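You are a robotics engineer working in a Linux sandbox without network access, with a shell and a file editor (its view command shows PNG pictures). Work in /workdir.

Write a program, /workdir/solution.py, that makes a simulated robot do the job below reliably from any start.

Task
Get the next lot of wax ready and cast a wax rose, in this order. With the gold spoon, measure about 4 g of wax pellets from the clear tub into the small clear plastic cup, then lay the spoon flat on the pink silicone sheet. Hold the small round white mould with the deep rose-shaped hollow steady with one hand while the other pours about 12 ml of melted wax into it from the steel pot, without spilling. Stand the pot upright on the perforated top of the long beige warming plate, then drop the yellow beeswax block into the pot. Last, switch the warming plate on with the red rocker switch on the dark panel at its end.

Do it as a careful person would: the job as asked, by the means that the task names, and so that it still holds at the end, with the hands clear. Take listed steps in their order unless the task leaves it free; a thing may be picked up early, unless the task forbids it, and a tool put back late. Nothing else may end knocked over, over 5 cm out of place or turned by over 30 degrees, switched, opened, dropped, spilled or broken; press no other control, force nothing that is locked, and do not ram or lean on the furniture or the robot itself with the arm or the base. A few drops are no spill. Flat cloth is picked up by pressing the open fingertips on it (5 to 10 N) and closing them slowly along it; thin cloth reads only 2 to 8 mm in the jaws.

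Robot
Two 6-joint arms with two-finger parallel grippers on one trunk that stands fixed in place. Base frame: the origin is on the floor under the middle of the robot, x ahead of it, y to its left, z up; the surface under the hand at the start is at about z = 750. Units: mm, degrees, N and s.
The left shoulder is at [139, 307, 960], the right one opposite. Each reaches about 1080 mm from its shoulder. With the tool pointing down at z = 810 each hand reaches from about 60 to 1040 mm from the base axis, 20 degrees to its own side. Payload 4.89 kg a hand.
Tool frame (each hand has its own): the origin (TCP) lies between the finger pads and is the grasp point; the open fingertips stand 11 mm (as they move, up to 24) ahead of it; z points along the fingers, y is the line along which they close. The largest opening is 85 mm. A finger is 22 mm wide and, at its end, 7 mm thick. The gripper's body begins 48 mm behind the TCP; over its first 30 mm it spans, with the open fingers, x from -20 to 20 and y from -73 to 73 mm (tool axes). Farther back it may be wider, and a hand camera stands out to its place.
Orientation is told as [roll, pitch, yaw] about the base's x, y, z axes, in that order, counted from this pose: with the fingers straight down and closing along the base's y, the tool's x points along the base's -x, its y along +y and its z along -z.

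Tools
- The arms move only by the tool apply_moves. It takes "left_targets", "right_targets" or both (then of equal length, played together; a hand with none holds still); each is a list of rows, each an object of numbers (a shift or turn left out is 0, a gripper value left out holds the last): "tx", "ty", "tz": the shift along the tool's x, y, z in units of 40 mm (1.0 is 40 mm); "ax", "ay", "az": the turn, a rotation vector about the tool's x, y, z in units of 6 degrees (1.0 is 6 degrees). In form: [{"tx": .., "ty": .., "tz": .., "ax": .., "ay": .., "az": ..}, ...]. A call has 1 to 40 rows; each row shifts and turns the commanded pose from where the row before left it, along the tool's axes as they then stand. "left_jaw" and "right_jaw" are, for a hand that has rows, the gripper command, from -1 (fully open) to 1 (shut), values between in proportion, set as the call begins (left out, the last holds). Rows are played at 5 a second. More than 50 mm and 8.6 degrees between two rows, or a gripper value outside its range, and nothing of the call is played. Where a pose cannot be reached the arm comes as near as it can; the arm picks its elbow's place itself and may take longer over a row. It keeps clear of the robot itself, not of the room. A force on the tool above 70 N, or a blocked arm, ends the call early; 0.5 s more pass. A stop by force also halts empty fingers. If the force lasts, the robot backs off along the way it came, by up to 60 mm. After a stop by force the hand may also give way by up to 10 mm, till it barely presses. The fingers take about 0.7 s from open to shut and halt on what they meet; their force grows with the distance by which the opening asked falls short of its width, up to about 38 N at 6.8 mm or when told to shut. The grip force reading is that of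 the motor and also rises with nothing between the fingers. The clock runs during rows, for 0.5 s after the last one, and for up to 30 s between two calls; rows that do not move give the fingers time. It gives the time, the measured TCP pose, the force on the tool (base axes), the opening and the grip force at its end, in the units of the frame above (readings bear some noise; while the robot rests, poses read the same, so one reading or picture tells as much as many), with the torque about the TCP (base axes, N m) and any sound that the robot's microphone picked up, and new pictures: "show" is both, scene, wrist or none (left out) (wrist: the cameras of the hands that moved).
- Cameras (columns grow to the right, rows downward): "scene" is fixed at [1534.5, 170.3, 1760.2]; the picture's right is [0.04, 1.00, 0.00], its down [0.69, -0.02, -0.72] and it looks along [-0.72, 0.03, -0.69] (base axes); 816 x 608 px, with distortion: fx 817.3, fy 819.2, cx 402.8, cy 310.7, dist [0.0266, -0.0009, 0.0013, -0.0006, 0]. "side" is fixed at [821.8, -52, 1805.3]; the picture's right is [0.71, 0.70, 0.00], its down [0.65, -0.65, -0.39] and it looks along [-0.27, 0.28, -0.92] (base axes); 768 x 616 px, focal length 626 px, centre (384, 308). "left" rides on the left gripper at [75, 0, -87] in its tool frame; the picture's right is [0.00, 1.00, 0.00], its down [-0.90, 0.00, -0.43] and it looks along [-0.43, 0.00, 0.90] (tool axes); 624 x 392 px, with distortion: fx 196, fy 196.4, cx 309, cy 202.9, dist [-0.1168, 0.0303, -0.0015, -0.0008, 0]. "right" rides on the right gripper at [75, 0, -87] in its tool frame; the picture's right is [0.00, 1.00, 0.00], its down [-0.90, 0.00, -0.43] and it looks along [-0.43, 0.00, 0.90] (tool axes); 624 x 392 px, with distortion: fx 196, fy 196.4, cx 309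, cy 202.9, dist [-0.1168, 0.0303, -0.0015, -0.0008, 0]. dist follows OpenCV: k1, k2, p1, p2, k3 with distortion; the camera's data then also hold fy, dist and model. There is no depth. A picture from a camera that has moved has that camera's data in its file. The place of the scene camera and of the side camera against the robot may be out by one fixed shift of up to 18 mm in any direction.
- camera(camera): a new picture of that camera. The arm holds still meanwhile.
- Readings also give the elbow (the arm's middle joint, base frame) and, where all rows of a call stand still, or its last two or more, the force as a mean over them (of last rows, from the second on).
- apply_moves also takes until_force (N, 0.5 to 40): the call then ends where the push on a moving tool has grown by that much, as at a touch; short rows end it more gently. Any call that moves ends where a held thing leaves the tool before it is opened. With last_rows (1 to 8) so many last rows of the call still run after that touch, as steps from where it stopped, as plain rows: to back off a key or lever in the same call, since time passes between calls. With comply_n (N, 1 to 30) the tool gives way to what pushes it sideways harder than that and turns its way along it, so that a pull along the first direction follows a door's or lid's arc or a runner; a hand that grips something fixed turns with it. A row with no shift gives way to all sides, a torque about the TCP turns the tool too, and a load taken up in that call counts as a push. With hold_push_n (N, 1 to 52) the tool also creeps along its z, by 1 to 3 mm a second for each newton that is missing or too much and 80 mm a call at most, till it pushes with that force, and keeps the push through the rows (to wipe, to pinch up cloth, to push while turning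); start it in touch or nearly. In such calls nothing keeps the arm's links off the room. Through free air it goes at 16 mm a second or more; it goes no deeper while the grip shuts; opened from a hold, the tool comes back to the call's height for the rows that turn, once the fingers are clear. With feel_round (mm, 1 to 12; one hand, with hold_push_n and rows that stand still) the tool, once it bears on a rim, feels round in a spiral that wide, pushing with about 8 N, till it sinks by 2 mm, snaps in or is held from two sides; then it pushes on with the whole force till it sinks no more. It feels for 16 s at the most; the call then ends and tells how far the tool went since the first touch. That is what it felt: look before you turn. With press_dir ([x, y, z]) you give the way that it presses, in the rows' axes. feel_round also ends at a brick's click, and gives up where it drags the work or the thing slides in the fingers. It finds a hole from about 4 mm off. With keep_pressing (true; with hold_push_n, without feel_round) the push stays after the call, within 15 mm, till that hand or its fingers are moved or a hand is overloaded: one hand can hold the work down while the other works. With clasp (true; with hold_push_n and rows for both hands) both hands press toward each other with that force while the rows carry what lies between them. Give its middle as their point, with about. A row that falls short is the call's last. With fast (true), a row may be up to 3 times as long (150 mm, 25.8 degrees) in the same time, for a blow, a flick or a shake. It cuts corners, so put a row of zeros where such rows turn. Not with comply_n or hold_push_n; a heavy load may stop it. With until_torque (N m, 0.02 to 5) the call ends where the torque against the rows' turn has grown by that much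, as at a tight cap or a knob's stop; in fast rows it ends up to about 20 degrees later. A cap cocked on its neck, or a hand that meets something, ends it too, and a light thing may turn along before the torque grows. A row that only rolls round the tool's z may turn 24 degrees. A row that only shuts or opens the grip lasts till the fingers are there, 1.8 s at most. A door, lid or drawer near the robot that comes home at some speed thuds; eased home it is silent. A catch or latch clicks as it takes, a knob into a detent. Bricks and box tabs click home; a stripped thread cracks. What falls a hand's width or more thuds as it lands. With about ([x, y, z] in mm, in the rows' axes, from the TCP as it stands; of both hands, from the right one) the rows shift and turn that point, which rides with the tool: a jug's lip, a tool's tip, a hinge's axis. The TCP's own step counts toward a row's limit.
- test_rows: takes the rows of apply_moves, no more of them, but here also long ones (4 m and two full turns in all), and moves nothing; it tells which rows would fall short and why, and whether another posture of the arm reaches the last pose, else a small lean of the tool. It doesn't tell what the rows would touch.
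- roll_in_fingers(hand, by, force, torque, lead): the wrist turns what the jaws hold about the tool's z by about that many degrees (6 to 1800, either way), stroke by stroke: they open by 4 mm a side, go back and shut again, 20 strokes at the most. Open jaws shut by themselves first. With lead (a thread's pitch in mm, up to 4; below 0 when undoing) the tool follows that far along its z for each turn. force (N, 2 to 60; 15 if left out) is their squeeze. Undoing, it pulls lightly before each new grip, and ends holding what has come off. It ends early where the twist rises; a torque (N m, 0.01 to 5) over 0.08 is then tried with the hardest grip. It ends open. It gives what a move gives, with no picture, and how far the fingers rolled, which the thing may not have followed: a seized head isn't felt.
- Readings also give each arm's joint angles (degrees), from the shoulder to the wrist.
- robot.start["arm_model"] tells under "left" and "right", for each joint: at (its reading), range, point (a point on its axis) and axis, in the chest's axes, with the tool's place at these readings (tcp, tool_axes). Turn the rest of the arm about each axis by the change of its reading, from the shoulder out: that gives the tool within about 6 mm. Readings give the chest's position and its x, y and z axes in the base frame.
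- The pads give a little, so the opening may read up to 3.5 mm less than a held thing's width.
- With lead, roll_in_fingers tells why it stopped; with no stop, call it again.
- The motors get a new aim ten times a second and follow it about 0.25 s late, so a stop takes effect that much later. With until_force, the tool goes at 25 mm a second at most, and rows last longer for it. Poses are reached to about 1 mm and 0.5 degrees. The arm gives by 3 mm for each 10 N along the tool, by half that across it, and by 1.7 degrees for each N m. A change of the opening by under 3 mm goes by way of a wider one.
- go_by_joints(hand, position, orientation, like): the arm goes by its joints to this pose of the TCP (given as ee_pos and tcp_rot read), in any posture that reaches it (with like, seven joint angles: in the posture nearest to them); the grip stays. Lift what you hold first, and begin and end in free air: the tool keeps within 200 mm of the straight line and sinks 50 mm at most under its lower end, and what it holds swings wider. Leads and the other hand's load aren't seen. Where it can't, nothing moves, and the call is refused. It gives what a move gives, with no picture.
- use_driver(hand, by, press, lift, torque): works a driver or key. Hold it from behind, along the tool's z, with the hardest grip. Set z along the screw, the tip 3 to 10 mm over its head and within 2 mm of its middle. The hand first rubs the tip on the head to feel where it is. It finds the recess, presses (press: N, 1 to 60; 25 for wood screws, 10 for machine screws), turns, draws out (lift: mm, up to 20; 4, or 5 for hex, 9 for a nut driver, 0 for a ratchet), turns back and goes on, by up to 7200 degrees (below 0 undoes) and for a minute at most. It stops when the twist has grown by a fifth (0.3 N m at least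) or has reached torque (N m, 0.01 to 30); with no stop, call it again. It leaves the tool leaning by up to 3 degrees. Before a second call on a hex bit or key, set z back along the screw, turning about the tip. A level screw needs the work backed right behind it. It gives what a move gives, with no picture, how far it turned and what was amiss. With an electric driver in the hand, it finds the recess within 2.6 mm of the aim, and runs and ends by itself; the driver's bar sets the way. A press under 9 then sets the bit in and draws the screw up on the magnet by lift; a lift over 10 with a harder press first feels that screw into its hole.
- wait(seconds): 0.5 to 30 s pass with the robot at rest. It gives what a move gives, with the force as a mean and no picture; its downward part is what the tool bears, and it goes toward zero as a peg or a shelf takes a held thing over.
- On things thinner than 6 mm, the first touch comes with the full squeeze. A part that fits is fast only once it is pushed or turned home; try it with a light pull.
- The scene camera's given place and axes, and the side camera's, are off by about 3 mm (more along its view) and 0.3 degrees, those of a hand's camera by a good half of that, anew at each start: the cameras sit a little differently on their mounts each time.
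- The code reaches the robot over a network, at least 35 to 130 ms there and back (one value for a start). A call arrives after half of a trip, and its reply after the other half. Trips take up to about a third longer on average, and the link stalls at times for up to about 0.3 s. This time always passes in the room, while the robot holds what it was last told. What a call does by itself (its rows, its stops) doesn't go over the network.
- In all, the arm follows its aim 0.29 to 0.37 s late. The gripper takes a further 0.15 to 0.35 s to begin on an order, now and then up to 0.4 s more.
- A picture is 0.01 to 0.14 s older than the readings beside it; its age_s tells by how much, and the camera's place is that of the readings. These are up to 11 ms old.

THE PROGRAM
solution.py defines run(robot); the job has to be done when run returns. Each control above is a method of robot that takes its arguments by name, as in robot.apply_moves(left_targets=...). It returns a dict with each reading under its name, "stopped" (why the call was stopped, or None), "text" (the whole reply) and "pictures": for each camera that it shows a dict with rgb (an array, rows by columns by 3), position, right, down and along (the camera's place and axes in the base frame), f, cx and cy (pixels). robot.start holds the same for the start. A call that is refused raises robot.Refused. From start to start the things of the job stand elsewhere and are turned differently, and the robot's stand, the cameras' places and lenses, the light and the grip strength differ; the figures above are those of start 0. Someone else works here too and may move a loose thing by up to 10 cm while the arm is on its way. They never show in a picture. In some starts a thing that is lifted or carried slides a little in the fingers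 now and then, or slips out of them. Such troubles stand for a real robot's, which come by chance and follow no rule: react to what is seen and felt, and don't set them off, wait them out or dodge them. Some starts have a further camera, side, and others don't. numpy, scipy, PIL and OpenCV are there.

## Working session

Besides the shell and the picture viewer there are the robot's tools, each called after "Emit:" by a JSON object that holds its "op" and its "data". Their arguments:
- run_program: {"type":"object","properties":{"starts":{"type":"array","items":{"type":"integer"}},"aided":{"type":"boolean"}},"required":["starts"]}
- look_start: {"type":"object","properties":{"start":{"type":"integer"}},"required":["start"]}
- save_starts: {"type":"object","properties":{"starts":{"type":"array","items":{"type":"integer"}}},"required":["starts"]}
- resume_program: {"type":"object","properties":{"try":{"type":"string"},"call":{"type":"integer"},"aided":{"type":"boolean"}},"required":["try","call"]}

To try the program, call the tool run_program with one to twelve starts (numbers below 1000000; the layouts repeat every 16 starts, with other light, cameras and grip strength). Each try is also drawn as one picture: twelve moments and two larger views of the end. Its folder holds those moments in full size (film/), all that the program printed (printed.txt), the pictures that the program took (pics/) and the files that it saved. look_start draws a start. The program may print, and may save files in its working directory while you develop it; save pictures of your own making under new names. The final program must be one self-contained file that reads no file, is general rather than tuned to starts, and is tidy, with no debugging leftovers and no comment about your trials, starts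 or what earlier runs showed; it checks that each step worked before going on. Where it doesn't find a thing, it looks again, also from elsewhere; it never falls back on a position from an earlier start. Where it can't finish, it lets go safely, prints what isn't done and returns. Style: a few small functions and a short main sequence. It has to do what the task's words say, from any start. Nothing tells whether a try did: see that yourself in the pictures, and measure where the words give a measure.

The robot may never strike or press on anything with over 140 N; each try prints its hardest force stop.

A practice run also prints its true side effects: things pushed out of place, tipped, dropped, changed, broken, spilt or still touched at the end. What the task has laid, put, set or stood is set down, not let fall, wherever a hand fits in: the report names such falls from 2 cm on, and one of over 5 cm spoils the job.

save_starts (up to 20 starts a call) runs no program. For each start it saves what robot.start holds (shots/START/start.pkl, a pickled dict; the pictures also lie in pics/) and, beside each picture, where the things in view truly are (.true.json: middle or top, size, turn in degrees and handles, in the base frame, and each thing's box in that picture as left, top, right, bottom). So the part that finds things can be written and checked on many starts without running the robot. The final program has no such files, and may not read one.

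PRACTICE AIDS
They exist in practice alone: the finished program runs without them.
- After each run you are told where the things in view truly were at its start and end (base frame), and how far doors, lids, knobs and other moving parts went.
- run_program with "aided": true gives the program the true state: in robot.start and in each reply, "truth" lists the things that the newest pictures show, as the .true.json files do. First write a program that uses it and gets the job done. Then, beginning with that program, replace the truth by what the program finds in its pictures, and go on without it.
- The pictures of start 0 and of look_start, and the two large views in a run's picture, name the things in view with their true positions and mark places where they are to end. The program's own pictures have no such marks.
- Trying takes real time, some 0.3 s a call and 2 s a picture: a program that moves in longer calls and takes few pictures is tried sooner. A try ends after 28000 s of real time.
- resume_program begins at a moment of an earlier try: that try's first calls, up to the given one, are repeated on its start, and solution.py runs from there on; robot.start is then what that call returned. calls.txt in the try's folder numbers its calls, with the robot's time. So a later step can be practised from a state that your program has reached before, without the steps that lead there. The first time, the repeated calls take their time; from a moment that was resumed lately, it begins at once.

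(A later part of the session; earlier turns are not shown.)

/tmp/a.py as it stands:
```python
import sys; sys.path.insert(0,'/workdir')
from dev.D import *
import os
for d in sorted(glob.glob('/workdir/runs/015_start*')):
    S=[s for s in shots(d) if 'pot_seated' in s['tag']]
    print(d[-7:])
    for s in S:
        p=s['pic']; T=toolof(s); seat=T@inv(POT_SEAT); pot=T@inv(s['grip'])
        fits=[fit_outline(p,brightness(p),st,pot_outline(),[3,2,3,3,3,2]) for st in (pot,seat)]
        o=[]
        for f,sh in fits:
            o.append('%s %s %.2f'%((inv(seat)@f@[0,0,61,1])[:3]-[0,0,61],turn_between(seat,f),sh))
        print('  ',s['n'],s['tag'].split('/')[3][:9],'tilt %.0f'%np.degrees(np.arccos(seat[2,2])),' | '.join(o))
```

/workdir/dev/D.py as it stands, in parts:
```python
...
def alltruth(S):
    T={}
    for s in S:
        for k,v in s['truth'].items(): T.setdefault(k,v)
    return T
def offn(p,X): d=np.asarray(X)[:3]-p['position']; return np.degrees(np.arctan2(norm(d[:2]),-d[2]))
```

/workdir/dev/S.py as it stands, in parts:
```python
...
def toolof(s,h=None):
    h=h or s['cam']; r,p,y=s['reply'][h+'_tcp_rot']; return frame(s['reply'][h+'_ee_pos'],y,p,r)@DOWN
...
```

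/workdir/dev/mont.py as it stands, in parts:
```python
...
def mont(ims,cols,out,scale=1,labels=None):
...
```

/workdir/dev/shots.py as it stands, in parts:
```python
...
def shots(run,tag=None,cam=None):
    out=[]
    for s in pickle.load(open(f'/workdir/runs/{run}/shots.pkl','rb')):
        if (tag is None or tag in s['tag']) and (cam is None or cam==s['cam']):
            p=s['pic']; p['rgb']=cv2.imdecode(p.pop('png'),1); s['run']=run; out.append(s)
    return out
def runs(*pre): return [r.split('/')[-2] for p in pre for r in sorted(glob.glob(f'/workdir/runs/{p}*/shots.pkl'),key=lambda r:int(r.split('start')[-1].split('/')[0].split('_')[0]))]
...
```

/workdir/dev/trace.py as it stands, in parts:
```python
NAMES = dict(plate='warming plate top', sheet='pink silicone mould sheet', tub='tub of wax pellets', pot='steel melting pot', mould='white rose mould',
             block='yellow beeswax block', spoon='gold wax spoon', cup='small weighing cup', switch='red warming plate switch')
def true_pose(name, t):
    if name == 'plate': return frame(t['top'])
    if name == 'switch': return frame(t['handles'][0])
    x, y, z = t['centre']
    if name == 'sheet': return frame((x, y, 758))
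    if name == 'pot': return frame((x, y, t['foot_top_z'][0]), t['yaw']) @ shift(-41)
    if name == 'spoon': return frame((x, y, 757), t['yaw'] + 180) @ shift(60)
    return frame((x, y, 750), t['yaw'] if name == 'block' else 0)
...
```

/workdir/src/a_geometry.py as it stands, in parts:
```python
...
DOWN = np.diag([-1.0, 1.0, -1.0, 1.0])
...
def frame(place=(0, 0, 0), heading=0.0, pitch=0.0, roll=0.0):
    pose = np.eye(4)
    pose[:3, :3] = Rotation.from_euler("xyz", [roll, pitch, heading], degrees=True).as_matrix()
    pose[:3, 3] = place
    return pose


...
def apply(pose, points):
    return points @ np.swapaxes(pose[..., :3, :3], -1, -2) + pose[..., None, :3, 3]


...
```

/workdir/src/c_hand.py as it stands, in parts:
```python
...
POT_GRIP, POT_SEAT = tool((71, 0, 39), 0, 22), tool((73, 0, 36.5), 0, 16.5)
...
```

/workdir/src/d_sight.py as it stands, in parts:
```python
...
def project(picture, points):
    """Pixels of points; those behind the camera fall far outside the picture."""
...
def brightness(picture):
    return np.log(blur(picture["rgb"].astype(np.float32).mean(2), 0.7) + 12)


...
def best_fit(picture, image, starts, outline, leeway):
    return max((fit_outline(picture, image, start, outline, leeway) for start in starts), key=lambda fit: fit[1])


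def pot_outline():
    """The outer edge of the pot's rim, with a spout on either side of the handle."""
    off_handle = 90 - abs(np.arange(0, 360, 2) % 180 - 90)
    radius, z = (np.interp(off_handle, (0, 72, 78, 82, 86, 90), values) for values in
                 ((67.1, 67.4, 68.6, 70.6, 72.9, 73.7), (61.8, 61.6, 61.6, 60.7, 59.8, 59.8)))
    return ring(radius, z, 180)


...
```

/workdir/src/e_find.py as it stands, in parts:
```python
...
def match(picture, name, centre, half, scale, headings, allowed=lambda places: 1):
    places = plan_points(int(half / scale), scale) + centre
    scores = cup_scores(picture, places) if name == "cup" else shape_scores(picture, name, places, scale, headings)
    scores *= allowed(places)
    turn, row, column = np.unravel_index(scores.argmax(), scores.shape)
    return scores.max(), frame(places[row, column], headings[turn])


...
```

```bash
cd /workdir; sed -i "s#sorted(glob.glob('/workdir/runs/015_start\*'))#runs('015')#" /tmp/a.py; python /tmp/a.py 2>&1 | cut -c1-120 | awk '{print}' | head -130
```

```text
start48
   95 take_pot tilt 5 [-0.9  1.7 -3.7] [-1.  -5.1  1.1] 0.62 | [ 0.4  1.  -2.3] [ 0.3 -1.2 -0.7] 0.87
   105 pour_once tilt 1 [ 0.1  1.1 -2.1] [ 0.2 -1.  -0.5] 0.95 | [ 0.1  1.1 -2. ] [ 0.2 -1.  -0.4] 0.95
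   107 pour_once tilt 42 [-0.1  0.5 -1.9] [ 0.5 -1.  -1. ] 0.89 | [-0.1  0.5 -1.9] [ 0.5 -1.  -0.9] 0.87
   114 pour_once tilt 1 [ 0.3  2.1 -1.8] [ 0.3 -0.9 -0.8] 0.90 | [ 0.4  2.1 -1.8] [ 0.3 -0.8 -1. ] 0.93
   116 pour_once tilt 42 [-0.   0.9 -1.8] [ 0.6 -1.  -1.1] 0.86 | [ 0.   0.9 -1.8] [ 0.6 -0.9 -1.1] 0.87
   123 pour_once tilt 1 [ 0.2  1.5 -2. ] [ 0.5 -0.9 -1.1] 0.93 | [ 0.4  1.5 -2. ] [ 0.5 -0.8 -1. ] 0.95
   125 pour_once tilt 42 [-0.1  1.1 -1.6] [ 0.8 -1.  -1.4] 0.86 | [-0.1  1.2 -1.7] [ 0.8 -0.9 -1.2] 0.85
   132 pour_once tilt 1 [ 0.1  2.3 -1.6] [ 0.6 -0.8 -1.3] 0.92 | [ 0.2  2.3 -1.6] [ 0.6 -0.8 -1.3] 0.91
   134 pour_once tilt 42 [-0.   1.5 -1.9] [ 0.9 -0.8 -1.5] 0.81 | [ 1.4  1.8 -1.5] [ 0.4  1.8 -0.8] 0.64
   141 pour_once tilt 1 [-0.2  2.6 -1.7] [ 0.6 -0.7 -1.4] 0.95 | [-0.1  2.5 -1.8] [ 0.7 -0.5 -1.4] 0.94
   143 pour_once tilt 42 [-0.4  2.4 -1.5] [ 1.  -0.8 -1.8] 0.83 | [ 0.1  2.5 -1.5] [ 0.9  0.1 -1.8] 0.83
   152 take_pot tilt 1 [-0.1  3.2 -1.8] [ 0.8 -0.6 -1.7] 0.92 | [-0.1  3.2 -1.8] [ 0.8 -0.6 -1.7] 0.94
   155 pot_seate tilt 1 [-0.3  2.7 -1.7] [ 1.  -0.7 -1.7] 0.86 | [-0.1  2.6 -1.7] [ 1.  -0.5 -1.7] 0.91
start49
   81 take_pot tilt 5 [-3.4 -3.  -5.1] [ 3.4 -6.7 -1.5] 0.60 | [-2.  -1.3 -2.1] [-0.3 -0.8  0.5] 0.87
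   91 pour_once tilt 1 [ 0.2 -1.1 -2.3] [ 0.1 -0.7 -0.4] 0.85 | [ 0.2 -1.1 -2.3] [ 0.1 -0.6 -0.3] 0.83
   93 pour_once tilt 42 [ 0.5 -1.3 -2.2] [0.  0.3 0.1] 0.64 | [ 0.3 -3.1 -0.5] [3.2 1.6 0. ] 0.45
   100 pour_once tilt 1 [-0.1 -0.9 -1.7] [ 0.3 -0.8 -0.3] 0.83 | [ 0.  -0.8 -1.8] [ 0.1 -0.7 -0.3] 0.85
   102 pour_once tilt 42 [ 2.6 -1.6 -1.7] [ 0.9  3.6 -0.9] 0.54 | [ 2.5 -1.9 -1.4] [ 1.3  3.7 -0.6] 0.53
   109 pour_once tilt 1 [-0.3 -0.5 -2.2] [ 0.2 -0.7 -0.2] 0.84 | [-0.2 -0.5 -2.2] [ 0.2 -0.6 -0.4] 0.89
   111 pour_once tilt 42 [ 2.2 -1.4 -1.9] [ 0.8  2.9 -1. ] 0.60 | [ 0.5 -2.5 -0.6] [2.8 1.7 1.1] 0.46
   120 take_pot tilt 4 [ 0.2 -0.6 -2.2] [ 0.3 -0.5 -0.7] 0.91 | [ 0.2 -0.5 -2.2] [ 0.2 -0.5 -0.6] 0.91
   124 pot_seate tilt 1 [-1.1 -1.  -1.9] [-0.2 -0.5 -0.2] 0.88 | [-1.1 -1.  -1.9] [-0.3 -0.5 -0.2] 0.88
start50
   132 take_pot tilt 5 [ 0.2  0.9 -6.1] [ 0.1 -2.2 -0.7] 0.92 | [ 0.2  0.9 -6.1] [ 0.1 -2.1 -0.5] 0.91
   142 pour_once tilt 2 [ 0.4  1.1 -5.9] [ 0.2 -2.1 -0.6] 0.87 | [ 0.8  2.8 -3.4] [-2.8  1.   0.6] 0.55
   144 pour_once tilt 42 [ 0.4  1.9 -5. ] [-0.2 -2.  -1. ] 0.74 | [-2.3  3.6 -1.1] [-5.3 -3.4 -1.8] 0.47
   151 pour_once tilt 2 [ 0.4  0.8 -5.8] [ 0.1 -2.1 -0.7] 0.88 | [-0.7  1.3 -1. ] [-3.2 -0.2 -0.2] 0.46
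   153 pour_once tilt 42 [ 0.3  1.5 -5.5] [-0.2 -2.  -1.1] 0.78 | [-1.  -0.7  1.6] [-1.2  1.2  1.4] 0.35
   160 pour_once tilt 2 [ 0.3  0.4 -5.8] [ 0.1 -1.8 -0.6] 0.86 | [-0.4  2.1 -2.3] [-3.7  0.2  0.4] 0.47
   162 pour_once tilt 42 [ 0.5  1.4 -5.1] [-0.  -1.8 -0.9] 0.74 | [-2.7  2.9 -1.3] [-5.  -4.2 -1.7] 0.54
   169 pour_once tilt 2 [-0.   0.4 -5.6] [ 0.2 -1.7 -0.6] 0.88 | [-0.4  2.2 -2.8] [-3.2  0.4  0.4] 0.52
   171 pour_once tilt 42 [ 0.2  1.  -4.9] [-0.  -1.7 -0.7] 0.71 | [-2.9  2.9 -0.7] [-5.6 -3.6 -1.3] 0.48
   180 take_pot tilt 2 [ 0.3  0.4 -5. ] [ 0.3 -1.2 -0.4] 0.92 | [ 0.8  1.  -4.4] [-0.6  0.4  0.5] 0.63
   184 pot_seate tilt 2 [ 1.3  0.6 -5.5] [ 0.5 -1.2 -0.4] 0.77 | [ 0.4  1.2 -1.2] [-3.1  0.3 -0.7] 0.48
start53
   107 take_pot tilt 5 [-2.8 -0.3 -6.6] [ 0.3 -3.1  0.3] 0.91 | [-2.   1.1 -0.7] [ 2.2  1.6 -2.1] 0.39
   117 take_pot tilt 3 [-1.1 -0.3 -6. ] [ 0.4 -3.2  0.4] 0.92 | [-0.9 -0.3 -6.1] [ 0.4 -2.9  0.2] 0.93
   122 take_pot tilt 3 [-0.9 -0.8 -6.5] [ 0.4 -3.   0. ] 0.93 | [ 1.8  0.4 -3.9] [-1.5  4.2 -1.7] 0.56
   127 take_pot tilt 3 [-0.8 -0.7 -6.7] [ 0.6 -2.7  0. ] 0.86 | [-0.7 -0.6 -6.7] [ 0.6 -2.5  0. ] 0.86
   130 take_pot tilt 3 [-1.1 -0.6 -6.1] [ 0.6 -2.7  0.1] 0.87 | [-0.9 -0.6 -6.1] [ 0.7 -2.4  0.2] 0.87
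start55
   93 take_pot tilt 5 [-2.6  0.1 -1.8] [-0.1 -7.7  4.2] 0.57 | [-0.7  0.2  2. ] [ 0.3  0.1 -0.3] 0.96
   105 pour_once tilt 0 [-0.8  1.3  2.3] [ 0.6  0.3 -0.7] 0.84 | [-0.8  2.9  0.9] [-2.  -1.2 -0.4] 0.65
   107 pour_once tilt 42 [-1.1  0.8  2.7] [0.5 0.1 0.1] 0.79 | [-1.2  0.8  2.7] [ 0.4 -0.1  0.3] 0.78
   114 pour_once tilt 0 [-1.   1.6  2.3] [ 0.7  0.6 -0.8] 0.87 | [-0.9  1.6  2.3] [ 0.6  0.6 -0.8] 0.89
   116 pour_once tilt 42 [-1.3  1.   2.9] [0.5 0.1 0. ] 0.82 | [-1.2  1.   2.8] [0.5 0.2 0.1] 0.79
   123 pour_once tilt 0 [-1.1  1.6  2.6] [ 0.6  0.4 -0.8] 0.90 | [-0.   3.   1.3] [-1.7  0.8 -1.3] 0.63
   125 pour_once tilt 42 [-1.3  1.3  2.8] [0.5 0.2 0.1] 0.81 | [-1.3  1.3  2.8] [ 0.5  0.3 -0.1] 0.76
   132 pour_once tilt 0 [-1.4  1.7  2.8] [ 0.6  0.5 -0.7] 0.90 | [-1.5  3.4  1.4] [-2.2 -1.1 -0.8] 0.63
   134 pour_once tilt 42 [-1.3  1.2  3.3] [ 0.5  0.5 -0.2] 0.76 | [-1.3  1.2  3.3] [ 0.5  0.4 -0.3] 0.76
   143 take_pot tilt 0 [-1.3  2.   2.5] [ 0.4  0.7 -0.8] 0.89 | [-1.3  2.   2.5] [ 0.4  0.7 -0.8] 0.89
   147 pot_seate tilt 1 [-2.5  1.4  2.8] [ 0.4  0.9 -0.6] 0.91 | [-2.5  1.3  2.8] [ 0.6  0.9 -0.5] 0.88
start56
   124 take_pot tilt 5 [-2.5 -1.  -4.5] [ 0.8 -2.3  0.9] 0.75 | [-1.9 -0.5 -3.7] [-0.  -0.2 -0.3] 0.88
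   134 pour_once tilt 0 [-1.9 -0.3 -3.3] [ 0.1 -0.  -0.6] 0.88 | [-1.9 -0.3 -3.3] [ 0.1 -0.  -0.5] 0.87
   136 pour_once tilt 42 [-1.8 -1.2 -3.3] [ 0.7  0.3 -0.6] 0.73 | [-0.9  2.3 -0.5] [-0.4 -0.4 -0.4] 0.35
   143 pour_once tilt 0 [-1.7 -0.4 -3.2] [ 0.2  0.3 -0.7] 0.91 | [-1.7 -0.4 -3.2] [ 0.1  0.3 -0.7] 0.90
   145 pour_once tilt 42 [-1.9 -1.2 -3.1] [ 1.   0.4 -0.6] 0.71 | [ 0.7  1.6 -2. ] [-0.7  1.9 -2.2] 0.36
   152 pour_once tilt 0 [-1.9  0.1 -2.8] [ 0.5 -0.  -0.9] 0.88 | [-1.8  0.2 -2.8] [ 0.4  0.1 -0.8] 0.88
   154 pour_once tilt 42 [-1.9 -0.8 -3. ] [ 1.1  0.4 -0.8] 0.71 | [-1.8 -0.7 -3. ] [ 1.1  0.6 -0.8] 0.70
   161 pour_once tilt 0 [-1.9  0.7 -2.9] [ 0.6  0.3 -1.2] 0.89 | [-1.8  0.7 -2.9] [ 0.5  0.6 -1.2] 0.88
   163 pour_once tilt 43 [-1.8 -0.2 -2.8] [ 0.9  0.6 -1. ] 0.74 | [-1.7 -0.3 -2.8] [ 1.1  0.8 -1. ] 0.75
   170 pour_once tilt 1 [-2.4  1.1 -2.6] [ 0.6  0.5 -1.2] 0.85 | [-2.3  1.1 -2.6] [ 0.6  0.6 -1.1] 0.86
   172 pour_once tilt 42 [-2.1 -0.2 -2.9] [ 1.1  0.7 -1.3] 0.75 | [-2. -0. -3.] [ 0.9  0.9 -1.1] 0.70
   181 take_pot tilt 1 [-2.1  1.2 -2.4] [ 0.8  0.8 -1.4] 0.93 | [-2.1  1.1 -2.5] [ 0.8  0.7 -1.2] 0.91
   185 pot_seate tilt 1 [-1.9  0.9 -2.3] [ 0.5  0.7 -0.9] 0.82 | [-2.4  7.8 -0.1] [-5.6 -3.7 -1.5] 0.47
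start57
   141 take_pot tilt 5 [ 0.2  2.7 -4.3] [ 0.4 -1.9 -1.2] 0.90 | [ 0.2  2.6 -4.2] [ 0.4 -1.8 -1.2] 0.92
   151 pour_once tilt 2 [ 0.2  3.2 -3.9] [ 0.7 -1.9 -1. ] 0.89 | [ 0.6  3.5 -3.8] [ 0.3 -1.1 -0.8] 0.85
   153 pour_once tilt 42 [-0.9  3.3 -3.2] [ 0.6 -2.6 -1.3] 0.75 | [ 0.4 -1.2  1. ] [ 0.8 -2.1 -1.6] 0.26
   160 pour_once tilt 2 [-0.1  3.7 -3.9] [ 1.1 -1.8 -1.8] 0.83 | [-4.3  1.6  3. ] [-3.5 -6.2 -1.6] 0.33
   162 pour_once tilt 42 [-0.6  3.6 -3.4] [ 0.8 -2.  -1.7] 0.70 | [-1.7 -0.4  1.4] [-0.1 -4.1 -2.2] 0.30
   169 pour_once tilt 2 [-0.4  4.8 -3.2] [ 1.3 -1.7 -2. ] 0.83 | [-5.   2.3  3.8] [-3.1 -6.7 -1.6] 0.36
   171 pour_once tilt 43 [-0.6  4.6 -2.8] [ 1.  -1.8 -2.4] 0.68 | [ 0.4 -0.1  3.3] [-0.9 -1.1  0.3] 0.25
   178 pour_once tilt 2 [-0.5  5.1 -3.1] [ 1.5 -1.5 -2.1] 0.80 | [-1.4  0.2  4.6] [-1.8 -0.6  0.1] 0.33
   180 pour_once tilt 43 [-0.4  5.  -3.1] [ 1.1 -1.5 -2.1] 0.70 | [ 0.6 -2.3  4.2] [ 0.8 -2.4 -0. ] 0.33
   189 take_pot tilt 2 [-0.2  5.3 -3.2] [ 1.7 -1.1 -2.3] 0.92 | [ 2.5 -1.8  5.4] [-0.4  1.3  1.3] 0.40
   193 pot_seate tilt 2 [ 0.1  4.5 -3.6] [ 1.4 -0.8 -2.5] 0.86 | [-4.   2.5  2.1] [-1.9 -5.2 -3.9] 0.47
start58
   94 take_pot tilt 6 [-1.6  3.  -3.7] [-2.8 -7.4  0.9] 0.61 | [-0.2  1.6 -1.6] [ 0.  -2.2 -0.3] 0.97
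   105 pour_once tilt 2 [-0.5  1.1 -1.5] [-0.5 -2.3  0. ] 0.89 | [-0.4  1.1 -1.5] [-0.5 -2.2 -0.1] 0.88
   107 pour_once tilt 42 [-0.1  0.4 -1.5] [ 0.1 -1.9 -0.2] 0.80 | [ 0.   0.2 -1.5] [ 0.3 -1.7 -0.2] 0.81
   114 pour_once tilt 2 [-0.4  1.3 -1.5] [-0.5 -2.2 -0.2] 0.90 | [-0.3  1.2 -1.5] [-0.5 -2.1 -0.2] 0.89
   116 pour_once tilt 42 [-0.1  0.8 -1.4] [-0.1 -2.  -0.5] 0.83 | [-0.1  0.6 -1.4] [-0.  -1.9 -0.5] 0.85
   123 pour_once tilt 2 [-0.   1.4 -1. ] [-0.4 -2.  -0.4] 0.86 | [ 0.1  1.4 -1. ] [-0.4 -1.9 -0.4] 0.89
   125 pour_once tilt 42 [-0.2  1.  -1.5] [ 0.2 -2.2 -0.4] 0.79 | [-0.1  1.  -1.5] [ 0.2 -1.9 -0.5] 0.82
   132 pour_once tilt 2 [-0.3  1.9 -1.1] [-0.3 -1.7 -0.5] 0.89 | [-0.1  1.8 -1.1] [-0.2 -1.5 -0.6] 0.92
   134 pour_once tilt 42 [ 0.2  1.2 -1.4] [ 0.1 -1.9 -0.6] 0.79 | [ 0.3  1.1 -1.4] [ 0.2 -1.7 -0.6] 0.78
   141 pour_once tilt 2 [-0.3  2.2 -1.3] [-0.4 -1.9 -0.8] 0.89 | [-0.2  2.2 -1.3] [-0.3 -1.8 -0.9] 0.91
   143 pour_once tilt 42 [-0.8  1.3 -1.4] [ 0.4 -2.1 -1.1] 0.81 | [-0.6  1.1 -1.5] [ 0.6 -1.8 -1.1] 0.81
   152 take_pot tilt 2 [-0.5  2.5 -1.3] [-0.4 -1.7 -1. ] 0.93 | [-0.4  2.5 -1.4] [-0.3 -1.7 -1.1] 0.94
   156 pot_seate tilt 3 [-0.3  2.5 -1.1] [-0.  -2.  -1.1] 0.87 | [-0.2  2.5 -1.1] [-0.  -1.8 -1.1] 0.87
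start59
   111 take_pot tilt 5 [-0.2  7.5 -6.4] [-2.  -3.3  0. ] 0.66 | [ 2.4 -1.2  3.2] [ 1.3 -1.6 -0.9] 0.29
   121 pour_once tilt 4 [-1.   5.4 -4.7] [ 2.3 -2.3 -2.4] 0.90 | [ 2.1 -0.8  2.7] [ 1.4 -1.5 -1.1] 0.33
   123 pour_once tilt 40 [-0.4  6.7 -4.9] [ 1.1 -1.9 -2.7] 0.74 | [-0.3  1.2  3.5] [-1.7 -4.7 -0.3] 0.32
   130 pour_once tilt 3 [-0.7  5.2 -4.8] [ 2.5 -2.  -2.4] 0.89 | [ 1.5 -0.9  4.1] [-0.2 -1.7  1. ] 0.28
   132 pour_once tilt 40 [-0.3  6.3 -5. ] [ 1.5 -1.7 -2.7] 0.81 | [0.4 0.2 3.9] [-1.5 -4.2  0.3] 0.35
   139 pour_once tilt 3 [-1.2  4.7 -4.1] [ 2.5 -1.9 -2.5] 0.88 | [ 1.8 -1.6  4.3] [ 0.4 -1.1  1.7] 0.28
   141 pour_once tilt 40 [-1.   6.3 -4.2] [ 1.1 -2.4 -2.5] 0.77 | [2.  0.1 3.8] [-0.4 -1.3 -1.1] 0.36
   148 pour_once tilt 3 [-1.2  4.8 -3.8] [ 2.5 -1.6 -2.5] 0.86 | [ 1.4 -1.5  4.5] [ 0.5 -1.5  1.4] 0.28
   150 pour_once tilt 40 [-0.9  6.1 -4.5] [ 1.2 -1.3 -2.4] 0.76 | [-0.2  0.2  4.2] [-1.6 -3.7  0.6] 0.34
   159 take_pot tilt 3 [-1.   4.8 -3.8] [ 2.4 -1.4 -2.3] 0.89 | [ 2.  -0.7  3.7] [ 0.8 -0.7 -0.3] 0.27
   163 pot_seate tilt 3 [-0.8  4.2 -3.6] [ 2.6 -1.2 -2.3] 0.79 | [ 2.2 -1.6  5.4] [-0.1  0.  -0.7] 0.40
start62
   84 take_pot tilt 6 [-1.4  0.4 -4.6] [-1.2 -4.2 -2.2] 0.68 | [-0.  -0.4 -3.3] [-0.1 -0.2  0.1] 0.93
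   94 pour_once tilt 0 [ 0.1 -0.1 -3.3] [ 0.2  0.  -0.1] 0.90 | [-1.9  0.9 -1.1] [ 1.1 -2.5  1.6] 0.61
   96 pour_once tilt 42 [ 0.1 -0.8 -3.4] [ 0.6 -0.1  0. ] 0.83 | [ 0.2 -0.6 -3.4] [ 0.5 -0.  -0.1] 0.82
   103 pour_once tilt 0 [ 0.2  0.2 -2.9] [ 0.1  0.3 -0.1] 0.89 | [ 0.2  0.2 -3. ] [ 0.1  0.3 -0.2] 0.89
   105 pour_once tilt 42 [-0.1 -0.6 -3.3] [ 0.5  0.3 -0.2] 0.84 | [-0.2 -0.5 -3.2] [ 0.4  0.2 -0.3] 0.85
   112 pour_once tilt 0 [-0.   0.1 -3.4] [ 0.1  0.2 -0.2] 0.86 | [-2.3  1.  -0.6] [ 1.6 -2.5  1.6] 0.59
   114 pour_once tilt 42 [ 0.2 -0.4 -3.2] [ 0.4  0.5 -0.3] 0.83 | [ 0.1 -0.2 -3.2] [ 0.3  0.4 -0.1] 0.86
   121 pour_once tilt 0 [ 0.1  0.5 -2.9] [ 0.1  0.3 -0.3] 0.91 | [ 0.5  5.1 -1.5] [-3.7 -1.3 -0.6] 0.54
   123 pour_once tilt 42 [ 0.3 -0.3 -3.3] [ 0.5  0.5 -0.6] 0.82 | [ 0.3 -0.4 -3.3] [ 0.5  0.4 -0.6] 0.82
   130 pour_once tilt 0 [-0.1  0.9 -3.1] [ 0.1  0.5 -0.5] 0.94 | [-0.1  0.9 -3.1] [ 0.1  0.5 -0.5] 0.94
   132 pour_once tilt 42 [-0.2  0.3 -3. ] [ 0.4  0.3 -0.6] 0.82 | [-0.   0.3 -3. ] [ 0.5  0.4 -0.7] 0.81
   141 take_pot tilt 0 [ 0.1  1.3 -2.8] [-0.   0.5 -0.7] 0.95 | [ 0.1  1.4 -2.8] [-0.   0.5 -0.8] 0.97
   145 pot_seate tilt 1 [ 0.3  1.3 -2.5] [-0.3  0.4 -0.4] 0.89 | [ 0.2  1.2 -2.5] [-0.2  0.3 -0.3] 0.87
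start67
   111 take_pot tilt 5 [-2.4 -3.7 -2.6] [ 3.  -5.9 -0.6] 0.67 | [-1.1 -2.1 -0.1] [-0.2 -0.9  0.8] 0.87
   122 pour_once tilt 1 [-2.3 -3.3  0.3] [ 0.  -1.2  0.6] 0.84 | [-2.3 -3.2  0.3] [-0.1 -1.2  0.6] 0.83
   124 pour_once tilt 42 [-2.4 -3.1 -0.3] [-0.2 -1.1  1.1] 0.81 | [-2.3 -4.   0.1] [ 1.1 -0.7  0.4] 0.72
   131 pour_once tilt 1 [-2.5 -3.  -0.1] [-0.  -0.9  0.5] 0.81 | [-2.6 -2.8 -0.1] [-0.2 -1.1  0.6] 0.83
   133 pour_once tilt 42 [-2.5 -3.  -0.1] [-0.2 -1.2  0.9] 0.85 | [-2.4 -2.8 -0.1] [-0.3 -1.1  0.9] 0.80
   140 pour_once tilt 1 [-2.7 -2.8  0.2] [-0.1 -1.1  0.4] 0.87 | [-2.6 -2.8  0.2] [-0.  -0.9  0.4] 0.87
   142 pour_once tilt 42 [-2.1 -2.6 -0.1] [-0.  -0.7  0.9] 0.84 | [-2.1 -2.5 -0.1] [-0.1 -0.7  0.7] 0.80
   149 pour_once tilt 1 [-2.6 -2.4  0.1] [-0.  -0.8  0.2] 0.87 | [-2.5 -2.3  0.1] [-0.1 -0.6  0.2] 0.90
   151 pour_once tilt 42 [-2.7 -2.3  0. ] [-0.1 -0.9  0.5] 0.86 | [-2.8 -2.1 -0. ] [-0.3 -1.1  0.9] 0.86
```

```bash
cd /workdir; cat > /tmp/a.py <<'E'
import sys,re; sys.path.insert(0,'/workdir')
from dev.D import *
for d in runs(*sys.argv[1:]):
    L=open(f'/workdir/runs/{d}/log.txt').read().split('\n')
    S=[s for s in shots(d) if 'pour_once/pot_seated' in s['tag']]
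    if not S: continue
    s=S[0]; p=s['pic']; T=toolof(s); pot=T@inv(s['grip'])
    fit,sh=best_fit(p,brightness(p),[pot,T@inv(POT_SEAT),pot@frame((0,-2,0),0,0,4)],pot_outline(),[3,2,3,3,3,2]); G=inv(fit)@T
    out=[]
    for l in L:
        m=re.match(r'\d+ [\d.]+ \S*pour_once [lr] (\d+) (\[.*?\]) (\[.*?\])',l)
        if m and int(m[1])>28:
            r,pi,y=eval(m[3]); P=frame(eval(m[2]),y,pi,r)@DOWN@inv(G); g=P[2,:3]
            out.append('%.1f/%.1f'%(np.degrees(np.arccos(g[2])),np.degrees(np.arctan2(g[0],abs(g[1])))))
        if l.startswith('>> pour_once'): out.append('[%s]'%l.split()[-1])
        if l.startswith('>> wax_cast') and out: out.append('V=%s;'%l.split()[2])
    print(d[-2:],' '.join(out))
E
python /tmp/a.py 015 014
```

```text
48 49.3/-0.4 [49.5] V=0.0; 51.2/-0.6 [51.0] V=0.0; 52.5/-0.3 [52.5] V=9.09; 52.6/-0.4 [52.62] V=9.09; 53.3/-0.7 [53.1] V=12.92;
49 48.9/0.3 [49.5] V=0.0; 50.7/0.3 [51.0] V=0.0; 55.1/-2.2 [52.5] V=19.0;
50 49.7/-0.0 [49.5] V=0.0; 51.0/-0.2 [51.0] V=2.39; 52.4/-0.0 [52.5] V=5.65; 53.7/0.1 [53.54] V=11.33;
55 48.9/0.1 [49.5] V=0.0; 50.9/0.2 [51.0] V=0.0; 52.3/0.0 [52.5] V=5.65; 53.3/0.1 [53.44] V=16.44;
56 49.2/-0.1 [49.5] V=0.0; 50.8/-0.1 [51.0] V=0.0; 52.2/0.4 [52.5] V=6.76; 53.6/-0.5 [53.18] V=8.13; 54.3/-0.4 [53.8] V=14.84;
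57 49.2/0.0 [49.5] V=0.0; 50.7/-0.4 [51.0] V=0.0; 53.0/-1.0 [52.5] V=9.41; 53.1/-0.9 [52.6] V=11.33;
58 50.0/-0.3 [49.5] V=0.0; 51.6/-0.3 [51.0] V=0.0; 53.0/-0.1 [52.5] V=7.65; 53.4/-0.1 [52.96] V=10.69; 53.6/-0.0 [53.06] V=11.01;
59 49.8/0.1 [49.5] V=0.0; 51.3/-0.3 [51.0] V=0.0; 53.0/0.2 [52.5] V=9.73; 53.0/0.2 [52.6] V=13.56;
62 49.2/-0.0 [49.5] V=0.0; 50.8/-0.1 [51.0] V=2.57; 52.2/-0.1 [52.5] V=6.98; 52.9/-0.1 [53.23] V=10.37; 52.9/-0.2 [53.33] V=11.01;
67 48.9/0.6 [49.5] V=0.0; 50.2/0.7 [51.0] V=0.0; 51.8/0.6 [52.5] V=7.2; 52.6/0.2 [53.07] V=10.37; 52.7/0.6 [53.17] V=12.6;
```

```bash
cd /workdir; cat dev/mont.py dev/dump.py; cat > /tmp/a.py <<'E'
import sys,re; sys.path.insert(0,'/workdir')
from dev.D import *
rows=[]
for d in ['015_start55','015_start56','015_start59','015_start48']:
    S=[s for s in shots(d) if 'wax_cast' in s['tag']][-3:]
    ims=[]
    for s in S:
        p=s['pic']; m=s['things']['mould']; u,v=project(p,apply(m,np.array([[0,0,30.]])))[0].astype(int)
        ims.append(cv2.resize(bgr(s)[v-50:v+50,u-70:u+70],None,fx=3,fy=3,interpolation=cv2.INTER_CUBIC))
    rows.append(np.hstack(ims))
cv2.imwrite('/tmp/v.png',np.vstack(rows))
E
python /tmp/a.py
```

```text
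import sys,cv2,numpy as np
def mont(ims,cols,out,scale=1,labels=None):
    h=max(i.shape[0] for i in ims); w=max(i.shape[1] for i in ims)
    rows=(len(ims)+cols-1)//cols
    M=np.zeros((rows*int(h*scale),cols*int(w*scale),3),np.uint8)
    for k,i in enumerate(ims):
        if i.ndim==2: i=np.dstack([i]*3)
        i=cv2.resize(i,None,fx=scale,fy=scale,interpolation=cv2.INTER_CUBIC)[:int(h*scale),:int(w*scale)].copy()
        if labels: cv2.putText(i,str(labels[k]),(4,14),0,.5,(0,255,255),1)
        y,x=(k//cols)*int(h*scale),(k%cols)*int(w*scale)
        M[y:y+i.shape[0],x:x+i.shape[1]]=i
    cv2.imwrite(out,M)
if __name__=='__main__':
    out,cols,scale=sys.argv[1],int(sys.argv[2]),float(sys.argv[3]); crop=None; fs=sys.argv[4:]
    if ',' in fs[0]: crop=list(map(int,fs[0].split(','))); fs=fs[1:]
    ims=[cv2.imread(f) for f in fs]
    if crop: ims=[i[crop[1]:crop[3],crop[0]:crop[2]] for i in ims]
    mont(ims,cols,out,scale,[f.split('/')[-1] for f in fs])

# ======== calibration: tip the cup or the mould out on the table after the job
_job_run = real_run
def real_run(robot):
    _job_run(robot); job = robot.job
    name = {49:'cup',50:'cup',67:'cup',48:'cup',68:'mould',53:'mould',56:'mould'}.get(START)
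    if not name: return
    hand = job.left if name == 'cup' else job.right
    P = job.things[name]; ways = []
    for az in range(0, 360, 15):
        for s in (1, -1):
            h = hold_path(P, az); top = shift(z=110) @ h[2]
            ways.append((0, [*h, top, top @ frame(heading=s*60), top @ frame(heading=s*120), top @ frame(heading=s*175)]))
    way = hand.choose(ways, (name,)); hand.travel(way[0], opening=85); hand.move(way[1], way[2], step=10)
    hand.move(rest=7, opening=60 if name == 'mould' else 40); hand.move(way[3], step=15)
    hand.move(*way[4:], turn=5, rest=30); hand.move(way[5], way[4], way[3]); hand.move(way[2], step=10); hand.move(rest=5, opening=85); hand.move(way[1], way[0])
    hand.travel(lookout(*P[:2, 3], 0, 150)); hand.look()
```

View /tmp/v.png

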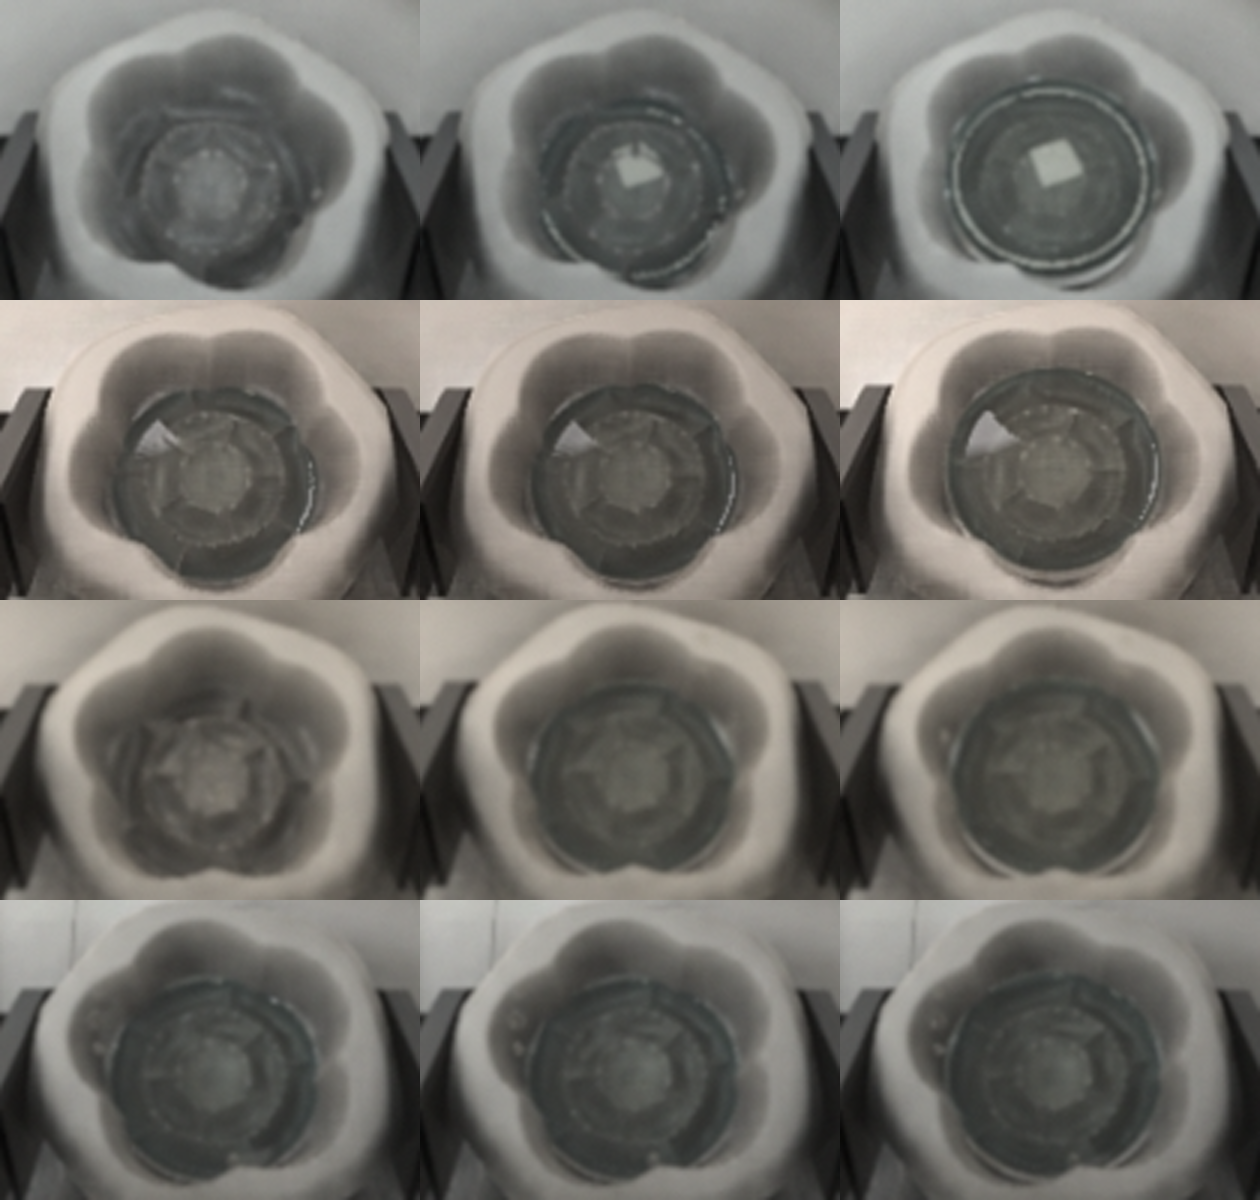

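```bash
cd /workdir; grep -E "^>>" runs/015_start68/log.txt | head -24 | cut -c1-150; cat > /tmp/a.py <<'E'
import sys,re; sys.path.insert(0,'/workdir')
from dev.D import *
S=shots('015_start68'); T=alltruth(S); C=true_pose('cup',T[NAMES['cup']]); print(C[:3,3])
ims=[];lab=[]
for s in S[:16]:
    p=s['pic']; u,v=project(p,apply(C,np.array([[0,0,45.]])))[0].astype(int)
    if 0<u<624 and 0<v<392:
        sc,P=match(p,'cup',C[:3,3],10,1,[0]); 
        g=match(p,'cup',np.array([*p['position'][:2],750]),.8*(p['position'][2]-750),(p['position'][2]-750)/170,[0])
        print(s['n'],s['tag'][-40:],'true score %.2f'%sc,'best %.2f'%g[0],g[1][:2,3], 'h %.0f off %.0f'%(p['position'][2]-750,offn(p,C[:3,3])))
        ims.append(bgr(s).copy()); lab.append(s['n'])
mont(ims[:6],2,'/tmp/v.png',1,lab)
E
python /tmp/a.py
```

```text
>> find_close spoon [440.52, 260.84, 757.0] 20 moved 3.0 err [-1.86, 0.32]
>> spoonful 0.0 bowl [0.96, 0.34, -4.05] total 0.0
>> find_close tub [501.2, 520.1, 750.0] 0 moved 2.0 err [-0.8, 1.1]
>> spoonful 0.0 bowl [0.29, 0.81, -3.16] total 0.0
>> spoonful 28.32 bowl [0.29, 0.81, -3.16] total 0.0
>> find_close cup NONE
>> find_close cup NONE
>> find_close cup [631.36, 208.34, 750.0] 0 moved 212.0 err [-1.64, -2.66]
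>> find_close cup NONE
>> find_close cup [630.1, 212.97, 750.0] 0 moved 5.0 err [-2.9, 1.97]
>> find_close cup NONE
>> find_close cup [631.78, 215.89, 750.0] 0 moved 3.0 err [-1.22, 4.89]
>> find_close cup NONE
>> find_close cup [630.56, 215.97, 750.0] 0 moved 1.0 err [-2.44, 4.97]
>> find_close cup NONE
>> find_close cup [632.7, 215.36, 750.0] 0 moved 2.0 err [-0.3, 4.36]
>> FAILED the cup does not stay put
>> spoonful 28.79 bowl [-0.39, 0.54, -1.73] total 0.0
>> find_close tub [503.72, 519.9, 750.0] 0 moved 3.0 err [0.72, 1.9]
>> spoonful 28.54 bowl [-0.68, 0.37, -2.12] total 0.0
>> spoonful 34.93 bowl [-0.68, 0.37, -2.12] total 0.0
>> find_close cup NONE
>> find_close cup [631.44, 216.7, 750.0] 0 moved 2.0 err [-1.56, 5.7]
>> find_close cup NONE
[633. 211. 750.]
2 attempt/works/survey/look true score 0.19 best 0.61 [716.8  13.9] h 418 off 37
4 attempt/works/survey/look true score 0.10 best 0.53 [721.6  -6.6] h 420 off 51
6 attempt/works/survey/look true score 0.36 best 0.48 [721.6 527.4] h 418 off 38
8 attempt/works/survey/look true score 0.43 best 0.48 [382.4 164.1] h 417 off 24
10 attempt/works/survey/look true score 0.38 best 0.55 [901.2 572.7] h 415 off 25
32 tip_into_cup/approach/locate/search/look true score 0.30 best 0.48 [961.8 -79.4] h 347 off 32
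34 tip_into_cup/approach/locate/search/look true score 0.70 best 0.73 [631.4 208.3] h 347 off 19
37 tip_into_cup/approach/locate/search/look true score 0.36 best 0.34 [635.7 211.7] h 202 off 4
39 tip_into_cup/approach/locate/search/look true score 0.59 best 0.57 [630.1 213. ] h 346 off 1
41 tip_into_cup/approach/locate/search/look true score 0.35 best 0.33 [629.8 214.4] h 202 off 2
```

View /tmp/v.png

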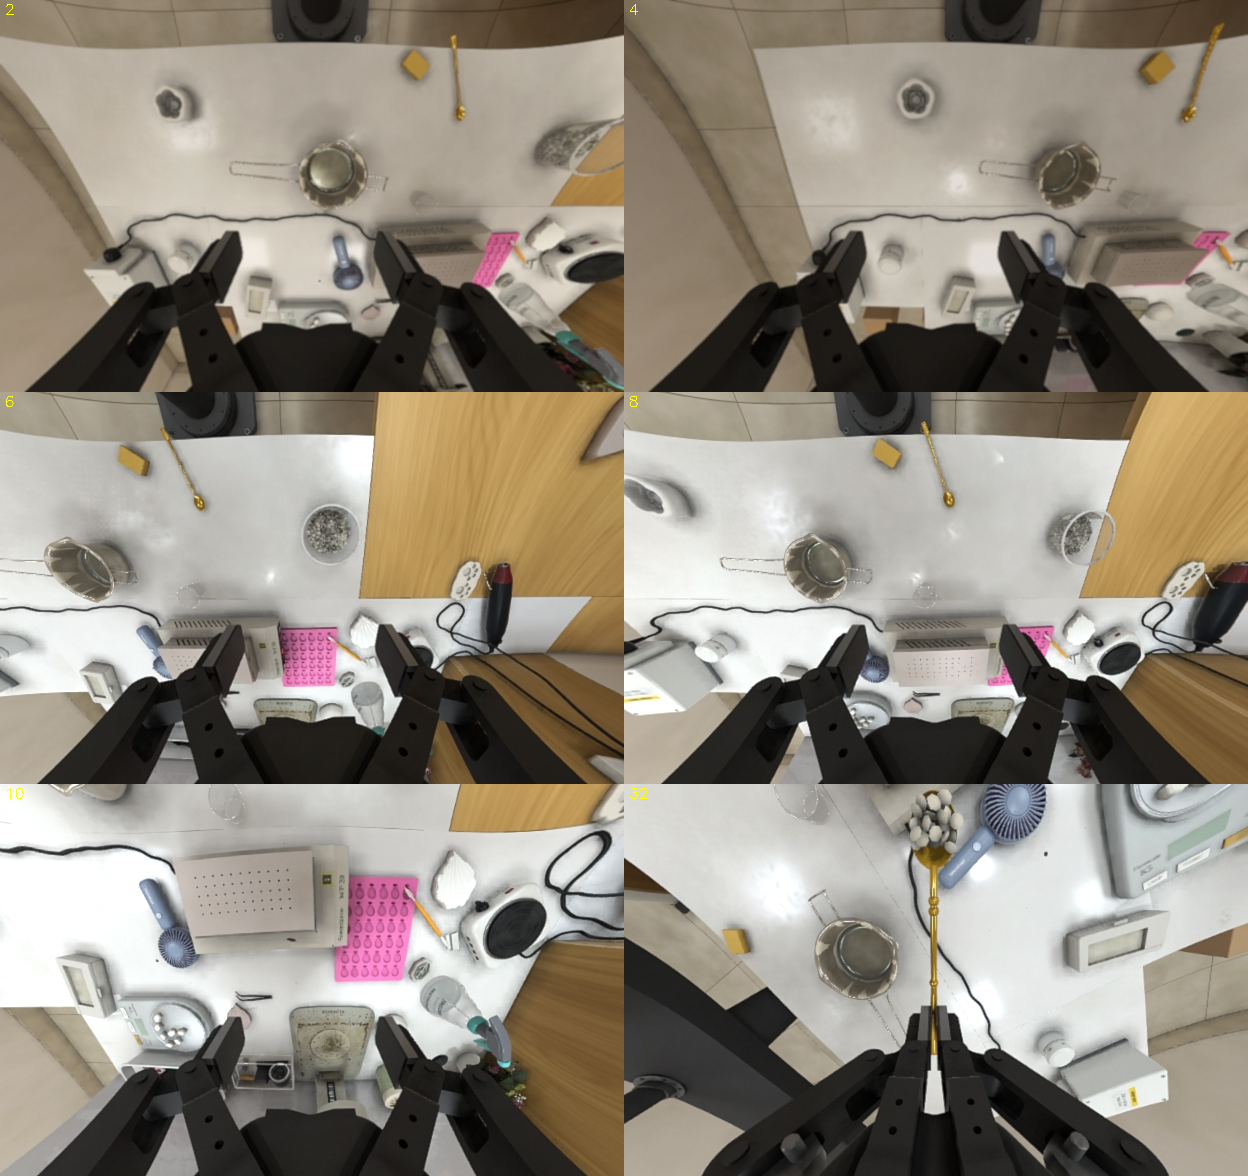

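```bash
cd /workdir; cat > /tmp/a.py <<'E'
import sys,re; sys.path.insert(0,'/workdir')
from dev.D import *
ims=[];lab=[]
for d in runs('015','014')[:22]:
  S=shots(d); T=alltruth(S)
  if NAMES['cup'] not in T: continue
  C=true_pose('cup',T[NAMES['cup']])
  c=[s for s in S if 'tip_into_cup/approach/locate' in s['tag'] and s['pic']['position'][2]<970]
  if not c: continue
  print(d[-7:],[round(float(match(s['pic'],'cup',C[:3,3],10,1,[0])[0]),2) for s in c][:6])
  for s in (c[:2] if d[-2:]=='68' else c[:1]):
    p=s['pic']; u,v=project(p,apply(C,np.array([[0,0,45.]])))[0].astype(int)
    g=bgr(s)[max(v-55,0):v+55,u-55:u+55].astype(float); m=np.median(g); ims.append(np.clip((g-m)*3+128,0,255).astype(np.uint8)); lab.append(d[-2:])
mont(ims,5,'/tmp/v.png',2.4,lab)
E
python /tmp/a.py
```

```text
start48 [0.78, 0.79, 0.67, 0.76]
start49 [0.73, 0.77, 0.54]
start50 [0.84, 0.72, 0.64, 0.47, 0.54, 0.46]
start53 [0.8, 0.85, 0.81, 0.83, 0.79]
start55 [0.74, 0.74, 0.76, 0.73]
start56 [0.76, 0.79, 0.79, 0.72, 0.74, 0.8]
start57 [0.77, 0.71, 0.74, 0.77, 0.86, 0.7]
start58 [0.64, 0.73, 0.58, 0.54]
start59 [0.82, 0.8, 0.83, 0.72, 0.68]
start62 [0.86, 0.78, 0.58]
start67 [0.72, 0.76, 0.66, 0.63]
start68 [0.0, 0.36, 0.35, 0.29, 0.29, 0.34]
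numpy/_core/fromnumeric.py:3860: RuntimeWarning: Mean of empty slice.
  return _methods._mean(a, axis=axis, dtype=dtype,
numpy/_core/_methods.py:144: RuntimeWarning: invalid value encountered in scalar divide
  ret = ret.dtype.type(ret / rcount)
Traceback (most recent call last):
  File "/tmp/a.py", line 14, in <module>
    mont(ims,5,'/tmp/v.png',2.4,lab)
    ~~~~^^^^^^^^^^^^^^^^^^^^^^^^^^^^
  File "/workdir/dev/mont.py", line 8, in mont
    i=cv2.resize(i,None,fx=scale,fy=scale,interpolation=cv2.INTER_CUBIC)[:int(h*scale),:int(w*scale)].copy()
      ~~~~~~~~~~^^^^^^^^^^^^^^^^^^^^^^^^^^^^^^^^^^^^^^^^^^^^^^^^^^^^^^^^
cv2.error: OpenCV(4.12.0) /io/opencv/modules/imgproc/src/resize.cpp:4208: error: (-215:Assertion failed) !ssize.empty() in function 'resize'
```

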